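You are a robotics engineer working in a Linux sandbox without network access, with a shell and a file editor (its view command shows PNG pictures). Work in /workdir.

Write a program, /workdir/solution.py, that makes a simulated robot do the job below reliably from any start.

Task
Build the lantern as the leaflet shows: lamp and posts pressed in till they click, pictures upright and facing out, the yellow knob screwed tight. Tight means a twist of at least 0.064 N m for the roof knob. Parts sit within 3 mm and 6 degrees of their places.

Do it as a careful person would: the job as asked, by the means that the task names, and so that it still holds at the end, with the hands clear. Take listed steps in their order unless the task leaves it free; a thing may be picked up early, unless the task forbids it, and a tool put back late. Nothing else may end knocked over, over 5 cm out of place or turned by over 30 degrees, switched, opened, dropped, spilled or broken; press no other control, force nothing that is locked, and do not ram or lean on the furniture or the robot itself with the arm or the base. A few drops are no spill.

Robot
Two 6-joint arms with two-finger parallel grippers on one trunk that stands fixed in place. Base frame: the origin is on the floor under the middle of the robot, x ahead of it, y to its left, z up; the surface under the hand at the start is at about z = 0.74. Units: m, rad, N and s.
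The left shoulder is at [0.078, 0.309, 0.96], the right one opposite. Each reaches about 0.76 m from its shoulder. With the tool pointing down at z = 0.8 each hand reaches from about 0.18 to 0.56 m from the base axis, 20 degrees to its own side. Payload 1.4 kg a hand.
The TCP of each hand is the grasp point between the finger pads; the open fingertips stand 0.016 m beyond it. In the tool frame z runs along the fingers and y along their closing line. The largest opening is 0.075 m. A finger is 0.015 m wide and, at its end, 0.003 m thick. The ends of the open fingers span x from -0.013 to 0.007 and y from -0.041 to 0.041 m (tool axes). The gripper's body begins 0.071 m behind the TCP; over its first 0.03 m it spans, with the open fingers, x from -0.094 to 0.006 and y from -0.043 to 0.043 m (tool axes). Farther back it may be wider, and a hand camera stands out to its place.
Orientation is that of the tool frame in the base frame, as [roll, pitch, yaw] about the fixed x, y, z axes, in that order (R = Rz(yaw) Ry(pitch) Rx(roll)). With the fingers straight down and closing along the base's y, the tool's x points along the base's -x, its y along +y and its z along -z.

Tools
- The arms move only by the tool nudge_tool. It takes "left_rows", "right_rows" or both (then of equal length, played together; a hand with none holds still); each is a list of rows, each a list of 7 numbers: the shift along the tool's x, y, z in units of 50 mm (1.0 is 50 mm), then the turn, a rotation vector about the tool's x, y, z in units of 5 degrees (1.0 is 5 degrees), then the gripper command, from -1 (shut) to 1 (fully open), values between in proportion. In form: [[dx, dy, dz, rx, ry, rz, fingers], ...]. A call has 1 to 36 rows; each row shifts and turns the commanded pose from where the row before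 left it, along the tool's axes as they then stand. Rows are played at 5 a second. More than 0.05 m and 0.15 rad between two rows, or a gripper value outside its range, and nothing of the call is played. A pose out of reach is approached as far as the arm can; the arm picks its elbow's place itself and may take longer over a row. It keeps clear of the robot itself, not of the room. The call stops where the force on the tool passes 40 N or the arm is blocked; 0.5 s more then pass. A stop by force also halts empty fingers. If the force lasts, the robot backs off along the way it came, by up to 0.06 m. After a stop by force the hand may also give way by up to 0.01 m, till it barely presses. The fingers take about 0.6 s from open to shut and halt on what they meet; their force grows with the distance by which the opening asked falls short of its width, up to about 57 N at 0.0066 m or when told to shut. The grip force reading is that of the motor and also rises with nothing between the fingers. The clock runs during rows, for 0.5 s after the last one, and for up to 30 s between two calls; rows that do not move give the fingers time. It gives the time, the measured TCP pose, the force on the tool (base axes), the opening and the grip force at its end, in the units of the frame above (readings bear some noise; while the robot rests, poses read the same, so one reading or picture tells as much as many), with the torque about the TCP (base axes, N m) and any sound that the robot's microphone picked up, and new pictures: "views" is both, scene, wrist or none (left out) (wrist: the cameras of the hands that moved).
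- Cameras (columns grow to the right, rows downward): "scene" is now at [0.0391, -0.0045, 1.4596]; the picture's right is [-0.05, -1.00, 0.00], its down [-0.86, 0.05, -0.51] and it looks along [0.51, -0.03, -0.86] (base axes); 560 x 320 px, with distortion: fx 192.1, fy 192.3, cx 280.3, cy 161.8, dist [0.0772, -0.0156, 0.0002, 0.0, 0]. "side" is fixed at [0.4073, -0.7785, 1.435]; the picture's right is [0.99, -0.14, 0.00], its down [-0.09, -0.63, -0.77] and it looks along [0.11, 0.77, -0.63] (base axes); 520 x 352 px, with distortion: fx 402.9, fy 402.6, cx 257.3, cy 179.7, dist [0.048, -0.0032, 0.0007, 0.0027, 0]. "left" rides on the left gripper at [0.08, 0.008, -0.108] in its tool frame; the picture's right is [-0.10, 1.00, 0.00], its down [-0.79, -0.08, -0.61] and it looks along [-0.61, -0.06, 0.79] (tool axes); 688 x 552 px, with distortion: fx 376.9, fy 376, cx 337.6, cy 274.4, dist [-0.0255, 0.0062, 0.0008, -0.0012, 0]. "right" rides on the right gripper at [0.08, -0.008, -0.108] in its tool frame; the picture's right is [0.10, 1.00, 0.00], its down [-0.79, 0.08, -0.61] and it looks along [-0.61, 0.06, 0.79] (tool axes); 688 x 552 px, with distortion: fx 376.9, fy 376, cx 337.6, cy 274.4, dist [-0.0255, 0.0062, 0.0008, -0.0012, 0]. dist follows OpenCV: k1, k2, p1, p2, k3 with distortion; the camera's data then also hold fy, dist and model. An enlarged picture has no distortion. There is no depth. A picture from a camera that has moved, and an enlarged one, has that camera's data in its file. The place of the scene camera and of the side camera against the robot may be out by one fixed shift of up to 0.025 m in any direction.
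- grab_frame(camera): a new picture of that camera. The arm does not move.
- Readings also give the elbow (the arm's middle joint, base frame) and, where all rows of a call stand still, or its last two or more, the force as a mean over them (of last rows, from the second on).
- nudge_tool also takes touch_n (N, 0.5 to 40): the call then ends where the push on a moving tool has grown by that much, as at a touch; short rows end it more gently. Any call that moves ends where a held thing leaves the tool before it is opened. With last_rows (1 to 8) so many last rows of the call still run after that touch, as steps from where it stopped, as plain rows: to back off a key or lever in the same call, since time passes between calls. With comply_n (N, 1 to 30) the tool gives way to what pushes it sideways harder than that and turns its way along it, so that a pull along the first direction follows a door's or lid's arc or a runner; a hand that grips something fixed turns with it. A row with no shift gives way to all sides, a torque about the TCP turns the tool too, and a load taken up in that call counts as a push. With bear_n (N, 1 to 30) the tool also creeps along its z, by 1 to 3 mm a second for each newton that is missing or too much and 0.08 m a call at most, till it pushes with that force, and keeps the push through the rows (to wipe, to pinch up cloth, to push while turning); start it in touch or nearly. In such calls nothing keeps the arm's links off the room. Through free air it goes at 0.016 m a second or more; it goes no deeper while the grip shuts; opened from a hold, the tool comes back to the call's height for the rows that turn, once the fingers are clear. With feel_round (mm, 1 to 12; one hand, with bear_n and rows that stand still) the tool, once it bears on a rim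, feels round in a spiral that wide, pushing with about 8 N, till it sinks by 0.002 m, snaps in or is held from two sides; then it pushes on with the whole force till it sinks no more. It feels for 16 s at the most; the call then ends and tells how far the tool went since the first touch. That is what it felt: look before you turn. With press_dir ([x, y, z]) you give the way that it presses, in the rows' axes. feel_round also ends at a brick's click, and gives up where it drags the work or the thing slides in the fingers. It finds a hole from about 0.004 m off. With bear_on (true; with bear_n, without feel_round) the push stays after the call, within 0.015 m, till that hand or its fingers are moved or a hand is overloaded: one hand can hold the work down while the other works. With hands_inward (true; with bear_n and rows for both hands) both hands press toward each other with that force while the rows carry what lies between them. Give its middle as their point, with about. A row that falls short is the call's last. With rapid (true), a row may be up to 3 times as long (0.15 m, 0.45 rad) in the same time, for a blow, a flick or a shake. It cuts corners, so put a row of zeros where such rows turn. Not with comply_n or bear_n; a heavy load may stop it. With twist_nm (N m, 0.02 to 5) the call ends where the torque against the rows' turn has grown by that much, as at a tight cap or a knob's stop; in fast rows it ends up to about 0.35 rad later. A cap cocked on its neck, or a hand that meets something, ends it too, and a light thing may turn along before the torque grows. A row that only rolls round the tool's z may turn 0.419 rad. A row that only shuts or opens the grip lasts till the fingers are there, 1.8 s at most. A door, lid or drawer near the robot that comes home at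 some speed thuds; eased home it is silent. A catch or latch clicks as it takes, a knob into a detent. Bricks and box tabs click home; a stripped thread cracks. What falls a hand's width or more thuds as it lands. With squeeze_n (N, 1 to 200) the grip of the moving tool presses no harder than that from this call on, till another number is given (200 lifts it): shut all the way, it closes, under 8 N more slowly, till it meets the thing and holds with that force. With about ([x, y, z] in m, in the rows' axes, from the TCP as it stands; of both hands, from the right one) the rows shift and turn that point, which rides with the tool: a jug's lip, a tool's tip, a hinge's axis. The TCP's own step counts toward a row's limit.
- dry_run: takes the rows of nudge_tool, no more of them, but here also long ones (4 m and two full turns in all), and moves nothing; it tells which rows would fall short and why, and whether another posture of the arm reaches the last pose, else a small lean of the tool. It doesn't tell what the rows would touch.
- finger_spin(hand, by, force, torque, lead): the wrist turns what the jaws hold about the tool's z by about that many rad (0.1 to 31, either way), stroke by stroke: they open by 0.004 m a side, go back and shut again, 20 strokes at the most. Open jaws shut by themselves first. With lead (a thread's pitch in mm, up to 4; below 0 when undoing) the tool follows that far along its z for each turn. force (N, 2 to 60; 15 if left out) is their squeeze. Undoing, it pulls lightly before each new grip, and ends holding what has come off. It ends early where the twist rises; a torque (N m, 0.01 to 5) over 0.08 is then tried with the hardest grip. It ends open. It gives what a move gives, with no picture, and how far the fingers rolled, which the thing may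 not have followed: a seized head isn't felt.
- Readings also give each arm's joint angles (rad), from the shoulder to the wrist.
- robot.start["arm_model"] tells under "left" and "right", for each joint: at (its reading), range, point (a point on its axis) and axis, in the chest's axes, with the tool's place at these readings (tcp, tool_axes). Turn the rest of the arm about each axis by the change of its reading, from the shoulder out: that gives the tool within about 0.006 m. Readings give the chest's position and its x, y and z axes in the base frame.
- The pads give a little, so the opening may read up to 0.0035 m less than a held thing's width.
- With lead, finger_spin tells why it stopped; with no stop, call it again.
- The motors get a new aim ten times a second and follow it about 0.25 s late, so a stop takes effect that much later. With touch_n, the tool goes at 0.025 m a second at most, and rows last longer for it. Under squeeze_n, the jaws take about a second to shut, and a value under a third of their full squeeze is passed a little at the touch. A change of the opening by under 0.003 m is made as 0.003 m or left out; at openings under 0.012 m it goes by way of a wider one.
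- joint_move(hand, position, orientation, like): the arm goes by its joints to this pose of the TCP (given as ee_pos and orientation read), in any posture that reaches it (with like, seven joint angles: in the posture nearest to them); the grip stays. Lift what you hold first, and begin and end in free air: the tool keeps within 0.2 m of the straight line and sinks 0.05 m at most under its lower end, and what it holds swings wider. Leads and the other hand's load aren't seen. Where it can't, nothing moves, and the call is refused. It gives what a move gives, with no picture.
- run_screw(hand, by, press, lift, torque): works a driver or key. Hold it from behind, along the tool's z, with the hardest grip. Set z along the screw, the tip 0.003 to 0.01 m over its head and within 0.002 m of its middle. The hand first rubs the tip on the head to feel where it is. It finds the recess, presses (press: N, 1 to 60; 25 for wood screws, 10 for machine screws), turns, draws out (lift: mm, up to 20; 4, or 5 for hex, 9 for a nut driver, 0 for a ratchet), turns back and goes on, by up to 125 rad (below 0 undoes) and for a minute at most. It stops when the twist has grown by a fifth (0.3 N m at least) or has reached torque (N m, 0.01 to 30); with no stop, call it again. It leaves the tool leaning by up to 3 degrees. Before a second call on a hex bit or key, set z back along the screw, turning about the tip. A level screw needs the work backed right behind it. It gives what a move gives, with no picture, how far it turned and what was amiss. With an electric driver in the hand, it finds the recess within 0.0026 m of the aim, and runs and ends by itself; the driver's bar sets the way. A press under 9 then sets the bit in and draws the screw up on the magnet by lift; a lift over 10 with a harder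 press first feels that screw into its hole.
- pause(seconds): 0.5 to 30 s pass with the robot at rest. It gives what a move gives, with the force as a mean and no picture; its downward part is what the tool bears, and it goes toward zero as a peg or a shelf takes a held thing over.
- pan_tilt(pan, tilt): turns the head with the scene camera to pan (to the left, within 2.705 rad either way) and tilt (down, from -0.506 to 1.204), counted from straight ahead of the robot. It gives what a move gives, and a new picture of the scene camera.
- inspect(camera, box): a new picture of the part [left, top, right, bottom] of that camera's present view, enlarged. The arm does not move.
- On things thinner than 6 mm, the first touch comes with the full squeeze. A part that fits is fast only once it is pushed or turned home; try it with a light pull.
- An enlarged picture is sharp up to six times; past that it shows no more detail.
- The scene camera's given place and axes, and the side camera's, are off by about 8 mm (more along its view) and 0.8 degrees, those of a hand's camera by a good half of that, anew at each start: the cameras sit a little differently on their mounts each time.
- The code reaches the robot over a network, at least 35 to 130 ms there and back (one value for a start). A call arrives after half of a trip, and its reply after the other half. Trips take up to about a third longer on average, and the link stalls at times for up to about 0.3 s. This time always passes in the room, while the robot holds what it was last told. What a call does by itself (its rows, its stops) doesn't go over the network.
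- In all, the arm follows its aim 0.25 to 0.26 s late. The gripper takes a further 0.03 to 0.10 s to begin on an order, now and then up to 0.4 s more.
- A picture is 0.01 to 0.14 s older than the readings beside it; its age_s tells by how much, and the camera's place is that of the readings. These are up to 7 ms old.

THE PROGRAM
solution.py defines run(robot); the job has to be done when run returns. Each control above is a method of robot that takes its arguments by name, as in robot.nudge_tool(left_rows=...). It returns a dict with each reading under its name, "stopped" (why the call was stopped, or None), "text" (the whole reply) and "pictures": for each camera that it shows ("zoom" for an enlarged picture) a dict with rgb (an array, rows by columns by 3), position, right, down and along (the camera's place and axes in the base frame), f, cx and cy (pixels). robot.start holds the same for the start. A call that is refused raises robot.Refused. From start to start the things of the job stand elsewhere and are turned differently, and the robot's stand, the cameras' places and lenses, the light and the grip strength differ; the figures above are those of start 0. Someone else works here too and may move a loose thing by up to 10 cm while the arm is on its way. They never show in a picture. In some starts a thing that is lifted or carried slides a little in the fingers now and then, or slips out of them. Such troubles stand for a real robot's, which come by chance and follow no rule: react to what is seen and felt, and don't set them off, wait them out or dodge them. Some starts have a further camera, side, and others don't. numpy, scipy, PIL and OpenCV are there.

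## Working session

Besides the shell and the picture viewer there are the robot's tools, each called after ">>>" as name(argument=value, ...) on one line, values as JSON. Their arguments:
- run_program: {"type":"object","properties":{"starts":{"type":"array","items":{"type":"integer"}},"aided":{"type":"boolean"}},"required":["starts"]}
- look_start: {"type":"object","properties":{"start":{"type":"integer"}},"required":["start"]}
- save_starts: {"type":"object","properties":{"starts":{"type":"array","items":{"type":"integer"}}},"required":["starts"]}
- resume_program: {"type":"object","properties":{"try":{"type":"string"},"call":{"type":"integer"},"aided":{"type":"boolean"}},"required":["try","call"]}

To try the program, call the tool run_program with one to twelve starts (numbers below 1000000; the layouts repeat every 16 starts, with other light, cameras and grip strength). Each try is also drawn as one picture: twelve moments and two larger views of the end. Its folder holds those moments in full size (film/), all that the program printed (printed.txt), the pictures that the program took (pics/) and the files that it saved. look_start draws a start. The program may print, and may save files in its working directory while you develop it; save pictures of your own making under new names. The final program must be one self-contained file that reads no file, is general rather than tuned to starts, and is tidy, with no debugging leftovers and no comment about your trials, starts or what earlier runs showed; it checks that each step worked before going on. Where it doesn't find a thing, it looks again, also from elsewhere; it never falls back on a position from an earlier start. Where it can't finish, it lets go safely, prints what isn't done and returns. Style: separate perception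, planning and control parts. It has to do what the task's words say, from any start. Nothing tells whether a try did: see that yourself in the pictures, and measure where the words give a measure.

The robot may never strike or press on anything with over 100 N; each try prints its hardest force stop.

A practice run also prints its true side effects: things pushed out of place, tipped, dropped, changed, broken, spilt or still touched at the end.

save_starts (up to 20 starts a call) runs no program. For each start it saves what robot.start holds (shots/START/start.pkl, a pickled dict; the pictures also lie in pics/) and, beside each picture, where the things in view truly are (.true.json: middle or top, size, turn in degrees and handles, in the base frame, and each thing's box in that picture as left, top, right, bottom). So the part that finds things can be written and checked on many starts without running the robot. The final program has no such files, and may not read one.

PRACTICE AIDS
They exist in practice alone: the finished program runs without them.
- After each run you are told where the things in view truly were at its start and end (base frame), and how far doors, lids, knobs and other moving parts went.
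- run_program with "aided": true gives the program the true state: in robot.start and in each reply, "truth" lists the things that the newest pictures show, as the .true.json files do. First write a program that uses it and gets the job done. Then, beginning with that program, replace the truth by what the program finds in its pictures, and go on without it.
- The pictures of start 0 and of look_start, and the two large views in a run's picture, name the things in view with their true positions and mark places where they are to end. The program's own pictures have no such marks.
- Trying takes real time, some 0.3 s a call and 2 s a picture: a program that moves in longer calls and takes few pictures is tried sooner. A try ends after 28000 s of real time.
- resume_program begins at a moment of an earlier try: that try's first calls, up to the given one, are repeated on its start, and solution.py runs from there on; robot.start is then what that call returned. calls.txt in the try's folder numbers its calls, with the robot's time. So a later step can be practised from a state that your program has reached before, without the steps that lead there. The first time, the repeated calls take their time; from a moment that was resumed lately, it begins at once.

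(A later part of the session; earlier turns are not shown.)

```bash
cd /workdir && wc -l src/*.py && cat src/g_plan.py
```

```text
    94 src/a_geom.py
    69 src/a_kin.py
   122 src/b_shapes.py
   147 src/c_parts.py
   209 src/d_vision.py
   247 src/e_world.py
   282 src/f_eyes.py
   461 src/g_plan.py
   251 src/h_arm.py
   498 src/i_task.py
  2380 total


# ---------------------------------------------------------------- planning

class Setback(Exception):
    """A step went wrong in a way that may be put right by trying again."""


ROBOT_STAND = Shape([Solid(block((-150, 165), 860, (0, 900))), Solid(block((-100, 10), 100, (900, 1500)))]
                    + [Solid(block((-30, 135), y, (900, 1040))) for y in ((-375, -235), (235, 375))])
LINK_SKINS = [link.skin(45 * MM) for link in LINKS]
APPROACH = 45 * MM
HOVER = 14 * MM
SITE_RADIUS = 0.1
STROKE_STEP = 0.095
DOWN = np.diag([-1.0, 1.0, -1.0])


def is_upright(T):
    return T[2, 2] > 0.75


class Space:
    """The room round one hand, with the other as it stands now or as it will when parked."""

    def __init__(self, world, hand, without=(), parked=False):
        self.hand, self.mishaps = hand, world.mishaps
        other = next(other for other in world.hands.values() if other is not hand)
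        placed = [(thing.kind.bulk, thing.T) for thing in world.known() if thing not in without]
        placed += other.pieces(other.inverse(parking(other)) if parked else other.q)
        self.obstacles = [(shape, inv(T), apply(T, shape.middle)) for shape, T in placed + [(ROBOT_STAND, np.eye(4))]]
        self.costs = {}

    def gaps(self, points, horizon=0.06):
        """How far each point is from the table and from all things."""
        gap = np.minimum(points[:, 2] - TABLE, horizon)
        for shape, back, middle in self.obstacles:
            near = ((points - middle) ** 2).sum(1) < (shape.radius + horizon) ** 2
            if near.any():
                gap[near] = np.minimum(gap[near], shape.distance(apply(back, points[near])))
        return gap

    def slack(self, q, opening, load=np.zeros((0, 3)), margin=2 * MM):
        """The arm's clearance as a share of what it needs, which grows away from the fingertips."""
        T, links = self.hand.limbs(q)
        skin = hand_skin(round(opening))
        arm = np.vstack([apply(link, points) for link, points in zip(links[1:], LINK_SKINS[1:])])
        need = margin + np.r_[0.045 * np.linalg.norm(skin - FINGER_END.mean(0), axis=1), np.zeros(len(load)),
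                              np.full(len(arm), 12 * MM)]
        return float((self.gaps(np.vstack([apply(T, skin), apply(T, load), arm])) / need).min())

    def room(self, q):
        chain = self.hand.chain
        return -1.0 if q is None else min(chain.room(q), chain.room(q + self.hand.errors[0]) + 0.02)

    def cost(self, T, opening, rise):
        """How awkward it is to work at T and to come down to it from that high; infinite if it can't be done."""
        key = T.tobytes(), opening, rise
        if key not in self.costs:
            postures = [self.hand.inverse(T), self.hand.inverse(raised(T, rise))]
            room = min(map(self.room, postures))
            slack = min(self.slack(q, opening) for q in postures) if room > 0.04 else 0
            failures = sum(norm((T - old)[:3, 3]) < 0.12 and norm(rotvec(inv(old) @ T)) < 0.2 for old in self.mishaps)
            self.costs[key] = 0.1 / room + 1 / slack ** 3 + 0.3 * failures ** 2 if slack > 0.95 else np.inf
        return self.costs[key]

    def lifted(self, q, height, inward=0.0):
        """A posture like q with the hand at least that high and drawn in that far."""
        chain = self.hand.chain
        p = chain.forward(q)[:3, 3]
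        target = np.r_[p[:2] - inward * unit((p - chain.foot)[:2]), max(height, p[2])]
        for _ in range(8):
            miss = np.clip(target - chain.forward(q)[:3, 3], -0.05, 0.05)
            rows = chain.jacobian(q) * np.array([1, 1, 1, 0.1, 0.1, 0.1])[:, None]
            q = q + np.linalg.solve(rows.T @ rows + 1e-3 * np.eye(6), rows[:3].T @ miss)
            q = np.clip(q, chain.range[:, 0] + 0.12, chain.range[:, 1] - 0.12)
        return q

    def route(self, start, goal, opening, load, margin):
        """Postures to pass on the way from start to goal, with less than the margin only if it has to be."""
        ends = [(self.hand.forward(q), 0.8 * self.slack(q, opening, load, margin) - 0.1) for q in (start, goal)]

        def clear(a, b):
            steps = int(abs(b - a).max() / 0.04) + 2
            for s in np.random.default_rng(0).permutation(steps) + 1:
                q = a + (b - a) * s / steps
                T = self.hand.forward(q)
                need = min([1.0] + [min(slack, 1.3 * slack) + distance_between(T, end) / 0.05 for end, slack in ends])
                if self.slack(q, opening, load, margin) < need:
                    return False
            return True

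        low = min(end[2, 3] for end, _ in ends)
        ways = [[]] + [[(start, low + rise, inward), (goal, low + rise, inward)]
                       for inward in (0, 0.08, 0.16) for rise in np.arange(0.03, 0.32, 0.04)]
        ways += [[(start, low + rise, 0), (start, low + rise, 0.12), (goal, low + rise, 0.12), (goal, low + rise, 0)]
                 for rise in np.arange(0.05, 0.36, 0.05)]
        for way in ways:
            path = [start] + [self.lifted(*via) for via in way] + [goal]
            if all(clear(a, b) for a, b in zip(path, path[1:])):
                return path[1:]
        if margin < 4 * MM:
            raise Setback('no free way for the %s arm' % self.hand.side)
        return self.route(start, goal, opening, load, margin / 2)


def distance_between(A, B):
    step = twist(inv(A) @ B)
    return norm(step[:3]) + 0.1 * norm(step[3:])


@dataclass
class Grasp:
    """A tool pose that takes a part, the part's width there and how much wider the fingers open, in mm."""
    tool: np.ndarray
    width: float
    cost: float
    gape: float = 14


def tilted(closing, down, tilt):
    """Tool axes for a closing line; below zero tilt the camera's side is down."""
    z = rot(closing * tilt * DEG) @ down
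    return np.array([cross(closing, z), closing, z]).T


def upright_grasps(kind, T):
    axis = T[:3, 2]
    for k, tilt in product(range(kind.sides), (0,) if kind is KNOB else (-40, -30, -20, -10, 0, 10, 20)):
        R = tilted(T[:3, :3] @ rot(EZ * k * 2 * np.pi / kind.sides) @ EY, -axis, tilt)
        side = cross(axis, R[:, 1])
        aside = (8 + 0.4 * tilt) * MM * (kind is PANEL) - R @ PAD @ side * (kind is not KNOB)
        p = T[:3, 3] + axis * (kind.floor * MM - (FINGER_END @ R.T @ axis).min()) + side * aside
        yield Grasp(pose(p, R), kind.width, abs(tilt - kind.tilt) / 40)


def lying_grasps(kind, T, tilts=(-52, -47, -35, -20, 0, 15, 30, 35)):
    axis = T[:3, 2]
    across = unit(cross(EZ, axis))
    down = cross(across, axis)
    for sign, tilt in product((1, -1), tilts):
        R = tilted(sign * across, down, tilt)
        end = FINGER_END @ R.T
        p = T[:3, 3] + axis * (kind.floor * MM - (end @ axis).min()) + down * (kind.bite * MM - (end @ down).max())
        yield Grasp(pose(p, R), kind.width, abs(tilt) / 150)
        if kind.ends:
            low, high, past = kind.ends
            R = tilted(sign * axis, down, tilt)
            p = T[:3, 3] + (axis * (low + high) / 2 + R[:, 2] * past) * MM - R @ FINGER_END.mean(0)
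            yield Grasp(pose(p, R), high - low, 0.8 + abs(tilt) / 150)


def cramped_grasps(kind, T):
    """Narrow and skewed grasps, good enough to get a lying part out of a tight spot."""
    for grasp in lying_grasps(kind, T, (-45, -30, -15, -7, 0, 7, 15, 30)):
        for bank, skew in product((-12, -6, 0, 6, 12), (-12, 0, 12)):
            yield Grasp(grasp.tool @ pose(PAD) @ turn(np.array([bank, 0, skew]) * DEG) @ pose(-PAD), grasp.width,
                        grasp.cost + (abs(bank) + abs(skew)) / 30, 8 + abs(skew) / 4)


def grasps(kind, T):
    return upright_grasps(kind, T) if is_upright(T) else lying_grasps(kind, T)


def leans(kind, grasp):
    """A grasp, and for a panel also with the lean that its slot allows, which lengthens the reach."""
    return [replace(grasp, tool=grasp.tool @ turn(EX * lean * DEG), cost=grasp.cost + abs(lean) / 4)
            for lean in ((0, -4, 4) if kind is PANEL else (0,))]


def footing(T):
    """A part's frame without the roll that it has when it lies."""
    if is_upright(T):
        return T
    across = unit(cross(EZ, T[:3, 2]))
    return pose(T[:3, 3], np.array([cross(across, T[:3, 2]), across, T[:3, 2]]).T)


def squared_up(kind, hold):
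    """How a part sits in the tool once the pads have centred and aligned it."""
    closing, middle = hold[1, :3], np.zeros(3)
    if kind.ends and abs(closing[2]) > 0.7:
        middle = EZ * np.mean(kind.ends[:2]) * MM
    normal = unit(closing * (1, 1, 0) if kind.ends and not middle.any() else closing.round())
    hold = pose(PAD) @ turn(cross(hold[:3, :3] @ normal, EY)) @ pose(-PAD) @ hold
    return pose(-EY * apply(hold, middle)[1]) @ hold


def setting(kind, goal, hold):
    """The tool pose that brings a held part to its goal; the knob may be let go leaning, as it rights itself."""
    tool = goal @ inv(hold)
    if kind is KNOB and is_upright(goal):
        tilt = angle_about(tool[:3, 1], -EZ, tool[:3, 2])
        lean = np.clip(np.clip(tilt, -47 * DEG, 30 * DEG) - tilt, -14 * DEG, 14 * DEG)
        pivot = pose(goal[:3, 3])
        tool = raised(pivot @ turn(tool[:3, 1] * lean) @ inv(pivot) @ tool, abs(lean) * kind.width / 2 * MM)
    return tool


@dataclass
class Move:
    """One hand takes a part by a grasp and brings it to a goal."""
    cost: float = np.inf
    hand: Hand = None
    grasp: Grasp = None
    goal: np.ndarray = None
    final: bool = True


def cheapest(moves):
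    return min(moves, key=lambda move: move.cost, default=Move())


class Transfer:
    """Plans how to bring a part to one of its goals with a single grasp; each goal may have a cost of its own."""

    def __init__(self, spaces, kind, goals, rise=0.0, costs=repeat(0.0)):
        self.spaces, self.kind, self.rise = spaces, kind, max(rise + HOVER, 30 * MM)
        self.goals = sorted(zip(costs, goals), key=lambda item: item[0])
        self.endings = {}

    def ending(self, space, hold, width):
        """The best goal for a part held that way."""
        best = Move()
        for cost, goal in self.goals:
            if cost < best.cost and (tool := setting(self.kind, goal, hold))[2, 2] < -0.45:
                best = cheapest([best, Move(cost + space.cost(tool, width + 10, self.rise), space.hand, None, goal)])
        return best

    def direct(self, T, options=grasps):
        best = Move()
        for space, plain in product(self.spaces, options(self.kind, T)):
            hold = inv(plain.tool) @ T
            key = space, (hold.round(3) + 0.0).tobytes()
            for grasp in leans(self.kind, plain):
                if key in self.endings and self.endings[key].cost + grasp.cost >= best.cost:
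                    continue
                cost = grasp.cost + space.cost(grasp.tool, grasp.width + grasp.gape, APPROACH)
                if cost < best.cost:
                    if key not in self.endings:
                        self.endings[key] = self.ending(space, hold, grasp.width)
                    end = self.endings[key]
                    best = cheapest([best, replace(end, cost=end.cost + cost, grasp=grasp)])
        return best


class Planner:
    """Chooses grasps, resting places, viewpoints and the building site."""

    def __init__(self, world):
        self.world = world
        self.site = None

    def free_spots(self, load, radius, count=10):
        """Well spread, roomy spots on the table that one of the arms reaches with ease."""
        roomy = self.world.elbow_room > max(0.06, radius - 0.01)
        grid, gap = SPOTS[roomy], np.minimum(0.7 * self.world.elbow_room[roomy] + 0.8 * radius, radius + 0.08)
        for thing in self.world.known():
            if thing not in load:
                gap = np.minimum(gap, flat_distance(grid, thing))
        if self.world.lamp not in load:
            gap = np.minimum(gap, np.linalg.norm(grid[:, :2] - self.site[:2, 3], axis=1) - SITE_RADIUS)
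        reach = np.min([abs(np.linalg.norm((grid - hand.chain.foot)[:, :2], axis=1) - 0.35)
                        for hand in self.world.hands.values()], axis=0)
        merit = np.where(gap > radius + 15 * MM, gap - 0.4 * reach - 0.15 * grid[:, 1] ** 2, -np.inf)
        spots = []
        while len(spots) < count and np.isfinite(merit).any():
            spots.append(grid[merit.argmax()])
            merit[np.linalg.norm(grid - spots[-1], axis=1) < 0.075] = -np.inf
        return spots

    def resting_places(self, thing, way, turns=12):
        """Poses on the free table for a part that rests in the given way."""
        radius = np.linalg.norm(apply(way, thing.kind.bulk.corners)[:, :2], axis=1).max()
        return [pose(spot) @ turn(EZ * k * 2 * np.pi / turns) @ way
                for spot in self.free_spots([thing], radius) for k in range(turns)]

    def spaces(self, *things):
        without = [rider for thing in things for rider in self.world.with_riders(thing)]
        return [Space(self.world, hand, without, True) for hand in self.world.hands.values()]

    def stages(self, thing):
        """Where a loose part may be set down to be taken anew; the lamp may also be rolled, to turn its peg."""
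        rolls = (0, -36, 36) if thing.kind is LAMP else (0,)
        return [T @ turn(EZ * roll * DEG) for T in self.resting_places(thing, way_of(thing)) for roll in rolls]

    def next_move(self, thing, goals, rise=0.0):
        """The first move of the best way to one of the goals, with up to two rests on the table."""
        spaces, kind = self.spaces(thing), thing.kind
        onward = Transfer(spaces, kind, goals, rise)
        best = onward.direct(thing.T)
        for bearable in (3, 5):
            if best.cost > bearable and thing.parent is None:
                stages = self.stages(thing)
                onward = Transfer(spaces, kind, stages, costs=[onward.direct(T).cost + 0.5 for T in stages])
                best = cheapest([best, replace(onward.direct(thing.T), final=False)])
        if not np.isfinite(best.cost) and not is_upright(thing.T):
            best = replace(onward.direct(thing.T, cramped_grasps), final=False)
        if not np.isfinite(best.cost):
            raise Setback('no way to bring the %s to its place' % kind.name)
        return best

    def onward(self, thing, goals, rise, width):
        """The best move on for a part as it now sits in the fingers."""
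        spaces = [space for space in self.spaces(thing) if space.hand is thing.parent]
        return Transfer(spaces, thing.kind, goals, rise).ending(spaces[0], thing.local, width)

    def stroke(self, hand, knob):
        """The headings through which a hand at the knob can turn it clockwise without letting go."""
        space, yaws = Space(self.world, hand), [yaw_of(hand.T)]
        for step in (STROKE_STEP, -STROKE_STEP):
            while len(yaws) < 50 and space.room(hand.inverse(on_knob(knob, yaws[-1] + step))) > 0.05:
                yaws.append(yaws[-1] + step)
            yaws.reverse()
        spare = max(len(yaws) - 35, 0)
        return yaws[::-1][spare // 2:][:35]

    def nearest_hand(self, point):
        return min(self.world.hands.values(), key=lambda hand: norm(hand.chain.foot - point))

    def likely_sites(self, count=24):
        """Poses of the base, each with a rough cost: between the arms, and clear of the edge and the fixed things."""
        world = self.world
        roomy = (world.elbow_room > 0.065) & (np.indices(world.elbow_room.shape).sum(0) % 2 == 0)
        grid, foot = SPOTS[roomy], self.nearest_hand(world.panel_rack.middle).chain.foot
        cost = ((np.linalg.norm((grid - foot)[:, :2], axis=1) - 0.3) / 0.04) ** 2 + (grid[:, 1] / 0.15) ** 2
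        cost += shortfall(world.elbow_room[roomy], 0.09) + shortfall(ROBOT_STAND.distance(grid), 0.11)
        sites = []
        for way in (turn(EZ * yaw * DEG) @ BASE.rests[0] for yaw in (0, 22.5, 45, 67.5)):
            outline = grid[:, None] + apply(way, BASE.bulk.skin(0.03))
            gap = np.min([flat_distance(outline, thing) - 0.1 * thing.kind.shape.radius for thing in world.known()
                          if thing.kind in (LEAFLET, POST_RACK, PANEL_RACK, STAND)], axis=(0, 2))
            sites += zip(cost + shortfall(gap, 0.02) + 100 * (gap < 0.008), [pose(spot) @ way for spot in grid])
        return sorted(sites, key=lambda site: site[0])[:count]

    def choose_site(self):
        """Settles where to build, so that each seat is in easy reach from its rack."""
        world = self.world
        parts = world.posts + world.panels
        spaces = [self.spaces(part, *world.loose) for part in parts]
        seats = [POST_SEATS[k:k + 4] for k in range(0, 16, 4)] + [[seat] for seat in PANEL_SEATS]

        def effort(site):
            transfers = [Transfer(space, part.kind, site @ np.array(seat), part.kind.depth * MM)
                         for part, space, seat in zip(parts, spaces, seats)]
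            return sum(min(transfer.direct(part.T).cost, 9) for part, transfer in zip(parts, transfers))

        self.site = min(self.likely_sites(), key=lambda site: site[0] + effort(site[1]))[1]

    def viewpoints(self, hand, point, margin, ranges=(0.24, 0.32, 0.42)):
        """Free postures from which the hand's camera sees a point above its fingertips."""
        space, mount = Space(self.world, hand, parked=True), self.world.cameras[hand.side].local
        bearing = np.arctan2(*(point - hand.chain.foot)[1::-1])
        postures = []
        for yaw, tilt, bank in product((-80, -40, 0, 40, 80), (5, 25, 45, 60), (-20, 0, 20)):
            R = rot(EZ * bearing) @ rot(-EY * tilt * DEG) @ rot(EX * bank * DEG) @ rot(EZ * yaw * DEG) @ DOWN
            for far in ranges:
                q = hand.inverse(pose(point - R @ apply(mount, far * unit([0, -0.36, 1])), R))
                if space.room(q) > 0.15 and space.slack(q, 75, margin=margin) > 1:
                    postures.append(q)
                    break
        return postures

    def peg_view(self, hand, part):
        """The posture from which the hand's camera best sees the underside of a part, if there is any."""
        mount = self.world.cameras[hand.side].local

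        def cost(q):
            back = inv(hand.forward(q) @ mount)
            facing = -unit(inv(back @ part.T)[:3, 3])[2]
            corners = apply(back @ part.T, part.kind.bulk.corners)
            hidden = np.any([other.kind.bulk.hides(back @ other.T, corners, 2 * MM)
                             for other in self.world.known() if other is not part], axis=0)
            return 0.05 * norm(q - hand.q) - min(facing, 0.6) + hidden.mean()

        return min(self.viewpoints(hand, part.T[:3, 3], 25 * MM, (0.2, 0.26, 0.32)), key=cost, default=None)


def shortfall(distance, wanted):
    return (np.maximum(wanted - distance, 0) / 0.015) ** 2


def way_of(thing):
    """The way in which a thing rests now."""
    return pose([*-thing.middle[:2], -TABLE]) @ thing.T


def on_knob(knob, yaw):
    """The tool pose that turns an upright knob about its axis."""
    return pose(apply(knob.T, EZ * (KNOB.floor * MM + FINGER_END[0, 2])), rot(EZ * (yaw + np.pi)) @ DOWN)


def flat_distance(points, thing):
    """Distance of points from a thing's outline on the table."""
    edges = ConvexHull(apply(thing.T, thing.kind.bulk.corners)[:, :2]).equations
    return (points[..., :2] @ edges[:, :2].T + edges[:, 2]).max(-1)


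def parking(hand, bearing=None):
    """The tool pose in which a hand waits: drawn in, high and swung to its own side."""
    bearing = np.sign(hand.chain.foot[1]) * 45 * DEG if bearing is None else bearing
    return pose([*hand.chain.foot[:2], 0], rot(EZ * bearing)) @ pose([0.25, 0, 1.02], rot(-EY * 15 * DEG) @ DOWN)


class Fitting:
    """A part and its seat on another: of the given seats, the one nearest to a pose."""

    def __init__(self, part, target, seats, near):
        self.part, self.target = part, target
        self.seat = min(seats, key=lambda seat: distance_between(target.T @ seat, near))
        self.entry = part.kind.depth * MM

    def tool(self, height):
        """The tool pose that holds the part this high over its seat."""
        return raised(self.target.T @ self.seat, height) @ inv(self.part.local)

    def foot(self):
        """The held part's lowest point, in the tool's frame."""
        return apply(self.part.local, self.part.kind.feet.mean(0))

    def miss(self):
        return inv(self.target.T @ self.seat) @ self.part.T

    def height(self):
        return self.miss()[2, 3]

    def aside(self):
        """How far the part's foot is from being over its seat, at its worst corner."""
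        feet = self.part.kind.feet
        return abs(apply(self.miss(), feet) - feet)[:, :2].max()

    def entered(self):
        return self.part.known and self.height() < self.entry - self.part.kind.started * MM and self.aside() < 3 * MM

    def seated(self, tolerance):
        return self.entered() and self.height() < tolerance and tilt_of(self.miss()) < 3 * DEG

    def assume(self, height, sigma):
        """Takes it that the part stands about this high in its seat."""
        self.part.put(Frame(raised(self.seat, max(height, 0))), self.target)
        self.part.loosen(sigma, self.part.T)


POST_SEATS = [quarter @ at(CORNER, CORNER, 0) @ spin for quarter in QUARTERS for spin in POST.spins]
# A panel's picture faces along its y, so outward in these seats.
PANEL_SEATS = [quarter @ at(0, CORNER, 0) for quarter in QUARTERS]
ROOF_SEATS = [spin @ at(0, 0, POST_HEIGHT - SKIRT) for spin in ROOF.spins]
KNOB_SEATS = [spin @ at(0, 0, BOSS) for spin in KNOB.spins]
SEATS = {LAMP: LAMP.spins, POST: POST_SEATS, PANEL: PANEL_SEATS, ROOF: ROOF_SEATS, KNOB: KNOB_SEATS}


def berths(world, part):
    """The things that can take a part, each with its vacant seats: the lantern first, then the part's rack."""
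    kind = part.kind
    holders = [(world.roof if kind is KNOB else world.base, SEATS[kind])] if kind in SEATS else []
    if rack := {POST: world.post_rack, PANEL: world.panel_rack}.get(kind):
        holders.append((rack, [slot @ spin for slot in rack.kind.slots for spin in kind.spins]))
    others = [other for other in world.known() if other.kind is kind and other is not part]
    return [(holder, [seat for seat in seats
                      if all(norm((other.T - holder.T @ seat)[:3, 3]) > 20 * MM for other in others)])
            for holder, seats in holders]
```

```bash
cd /workdir && cat src/c_parts.py
```

```text
# ---------------------------------------------------------------- the kit and the hand (mm)

TABLE = 0.74
CORNER = 42
POST_HEIGHT = 92
SKIRT = 8
BOSS = 54.3
QUARTERS = [turn(EZ * k * 90 * DEG) for k in range(4)]


def at(x, y, z):
    return pose(np.array([x, y, z]) * MM)


def lying(height, middle, slope=0):
    return at(0, 0, height) @ turn(EY * (90 + slope) * DEG) @ at(0, 0, -middle)


def moved(corners, shift=(0, 0, 0), mirror=(1, 1, 1)):
    return (np.array(corners) + shift) * mirror


@dataclass(eq=False)
class Kind:
    """What all things of one sort have in common."""
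    name: str
    shape: Shape
    bulk: list              # convex bodies to keep clear of
    rests: list             # the ways it lies on the table
    sides: int = 1          # turns about its z that leave it looking the same
    slots: tuple = ()       # where it holds other things
    width: float = 0        # across the grip
    floor: float = 0        # how far down its z the fingers reach
    bite: float = 0         # how far below its axis they reach while it lies
    depth: float = 0        # how far it goes into its seat
    started: float = 3      # how far in it is once it stands by itself
    tilt: float = 0         # the handiest tilt of the hand, in degrees
    weight: float = 0       # in N, where it is enough to bend the arm
    ends: tuple = ()        # for a grip along its axis: both faces' z, and how far past the axis the fingers reach

    def __post_init__(self):
        self.paints = [self.shape.solids[0].paint]
        self.bulk = Shape([Solid(corners) for corners in self.bulk])
        self.skin = self.bulk.skin(7 * MM)
        feet = self.bulk.corners[self.bulk.corners[:, 2] == self.bulk.corners[:, 2].min()]
        self.feet = feet if self.sides <= 4 else feet.mean(0, keepdims=True)
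        self.spins = [turn(EZ * k * 2 * np.pi / self.sides) for k in range(self.sides)]


def post_shape():
    top = POST_HEIGHT
    ribs = [moved(block((1.85, 8), (1.85, 8), (0, top - 3)) + block((3.35, 8), (3.35, 8), (0, top)), mirror=(a, b, 1))
            for a in (-1, 1) for b in (-1, 1)]
    core = block(8.3, 8.3, (0, top - 3)) + block(6.1, 6.1, (0, top))
    peg = block(10, 10, (-10.7, 0)) + block(7.4, 7.4, (-12, 0))
    return Shape([Solid(corners, 'red') for corners in ribs + [core, peg]])


def roof_shape():
    walls = [moved(wall, mirror=(a, a, 1)) for a in (-1, 1)
             for wall in (block((52, 55.8), 111.6, (0, SKIRT)), block(111.6, (52, 55.8), (0, SKIRT)))]
    teal = [block(131.5, 131.5, (SKIRT, 10.55)), block(26, 26, (38, BOSS))] + walls
    return Shape([Solid(corners, 'teal') for corners in teal] + [Solid(corners) for corners in ROOF_SLOPES]
                 + [Solid(lathe([(4, BOSS), (4, 63.5), (3, 65.3)], 24), 'grey')], spacing=3 * MM)


def rack_shape(plate, bar, height, holes=()):
    return Shape([Solid(block(*plate, (0, 3)), 'grey'), Solid(block(*bar, (3, height)), 'grey')], holes, 4 * MM)


ROOF_SLOPES = [block(a, a, (9, low)) + block(b, b, (9, high))
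               for a, low, b, high in ((129, 10.4, 90, 15), (90, 15, 58, 24), (58, 24, 26, 38))]
SHEET = block((0, 3), 420, (0, 1)) + block((148, 151), 420, (264, 265))

BASE = Kind('base', Shape([Solid(block(111.6, 111.6, (-14, 0)), 'brown'),
                           Solid(rounded(block(121.8, 121.8, (-24.2, -13.8)), 2.2), 'brown')],
                          [(0, 0, 0, 12.7)] + [(a * CORNER, b * CORNER, 0, 10.7) for a in (-1, 1) for b in (-1, 1)],
                          4 * MM),
            [block(112, 112, (-26, 0)) + block(122, 122, (-26, -14))], [at(0, 0, 26)], 4, weight=4.5)
LAMP = Kind('lamp', Shape([Solid(lathe([(18.2, 0), (19, 0.8), (19, 17.2), (18.2, 18)]), 'pale'),
                           Solid(block(12, 12, (-7.8, 0)) + block(9.6, 9.6, (-9, 0)), 'black'),
                           Solid(lathe([(7.5, 18), (8, 26), (5.5, 35), (1, 43)], 12))]),
            [lathe([(19, 0), (19, 18)], 12), block(12, 12, (-9, 42))],
            [lying(18.2, 9), at(0, 0, 9), lying(17.8, 9, -56), lying(20.3, 9, 35)], 4,
            width=38, floor=3.5, bite=8, depth=9, ends=(0, 18, -10.5))
POST = Kind('post', post_shape(), [block(16, 16, (0, POST_HEIGHT)), block(10, 10, (-12, 0))], [lying(8, 40)], 4,
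            width=16, floor=68, bite=4, depth=12, tilt=-20)
PANEL = Kind('panel', Shape([Solid(block(75, 3, (3, 90)) + block(69, 3, (0, 3)), 'pale')]), [block(75, 3, (0, 90))],
             [at(0, 45, 1.5) @ turn(EX * 90 * DEG)], 2, width=3, floor=60, depth=POST_HEIGHT, tilt=-10)
ROOF = Kind('roof', roof_shape(), ROOF_SLOPES + [block(132, 132, (SKIRT, 11)), block(112, 112, (0, SKIRT)),
                                                 block(26, 26, (38, BOSS)), block(8, 8, (BOSS, 65))], [np.eye(4)], 4,
            width=26, floor=41, depth=SKIRT, tilt=-20, weight=1.5)
KNOB = Kind('knob', Shape([Solid(lathe([(13, 0), (13, 13.9), (5.5, 18.6)]), 'yellow'),
                           Solid(lathe([(5, 18.6), (8.4, 22.6), (8.4, 26.6), (1, 35.5)]), 'yellow')],
                          roughness=0.4 * MM, crease=33 * DEG),
            [lathe([(13, 0), (13, 13), (8, 26), (1, 34)], 12)], [lying(12.3, 12), lying(12.4, 12, 19), np.eye(4)], 12,
            width=25.4, floor=3, bite=7.5, depth=11, started=1.7, ends=(0, 34, 6))
POST_RACK = Kind('post rack', rack_shape((42, 208), (28, 184), 18), [block(42, 208, (0, 18))], [np.eye(4)], 2,
                 [at(0, y, 18) for y in (-75, -25, 25, 75)])
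PANEL_RACK = Kind('panel rack', rack_shape((90, 228), (76, 204), 17), [block(90, 228, (0, 18))], [np.eye(4)], 2,
                  [at(x, y, 4) @ QUARTERS[1] for x in (-30, 30) for y in (-55, 55)])
STAND = Kind('stand', rack_shape((44, 60), (28, 28), 13, [(0, 0, 13, 14)]),
             [block(44, 60, (0, 6)), block(28, 28, (0, 14))], [np.eye(4)], 2)
LEAFLET = Kind('leaflet', Shape([Solid(SHEET, 'pale')], spacing=10 * MM), [SHEET + block((0, 195), 420, (0, 1))],
               [at(-75, 0, 0)])


def laden(kind, riders, yaw):
    """A thing with others (kind and pose) riding on it, turned by about yaw, as one thing to look for."""
    parts = [Solid(apply(T, rider.bulk.solids[0].corners) / MM, rider.paints[0]) for rider, T in riders]
    shape = Shape(parts + kind.shape.solids, spacing=4 * MM)
    whole = Kind(kind.name, shape, [shape.corners / MM], [turn(EZ * (yaw - np.pi / kind.sides)) @ kind.rests[0]],
                 kind.sides)
    whole.paints = {solid.paint for solid in shape.solids} - {'grey', None}
    return whole


# Sections of a finger: z, x of its sloping edge, y of its inner and outer face.
FINGER_SECTIONS = [(14.1, -4.3, -0.1, 2.8), (2.1, -17.5, 0.3, 4.8), (-12.9, -29.7, 0.9, 7.5),
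                   (-23.9, -38.5, 1.4, 12.1), (-33.9, -46.7, 1.7, 16.2), (-41.9, -57.7, 2.1, 19.6),
                   (-50, -94, 2, 24), (-64, -94, 2, 26)]
FINGER_END = np.array([(6.5, 0, 15), (-4.5, 0, 15)]) * MM
PAD = np.array([-2, 0, 4]) * MM
PALM = Shape([Solid(block((-94, 10), 100, (-85, -57))), Solid(moved(lathe([(34, -200), (34, -85)], 10), (-44, 0, 0)))])
CAMERA_MOUNT = Shape([Solid(moved(block(28, 44, 28), (86, 0, -116))), Solid(block((-14, 80), 30, (-142, -124)))])
LINKS = [Shape([Solid(lathe([(radius, -radius), (radius, length + radius)], 10))])
         for radius, length in ((50, 264), (45, 252), (40, 84))]


@lru_cache(None)
def fingers(opening):
    """Both fingers at an opening given in mm."""
    solids = []
    for side in (-1, 1):
        rings = [[(x, side * (opening / 2 + y), z) for x in (back, 6.6) for y in (inner, outer)]
                 for z, back, inner, outer in FINGER_SECTIONS]
        solids += [Solid(a + b, 'dark' if b[0][2] > -45 else None) for a, b in zip(rings, rings[1:])]
    for solid in solids:
        solid.edges = [e for e in solid.edges if e[0][2] != e[1][2] or e[0][2] > 14 * MM]
    return Shape(solids, spacing=1.5 * MM)


@lru_cache(None)
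def hand_skin(opening):
    return np.vstack([fingers(opening).skin(9 * MM), PALM.skin(16 * MM), CAMERA_MOUNT.skin(14 * MM)])
```

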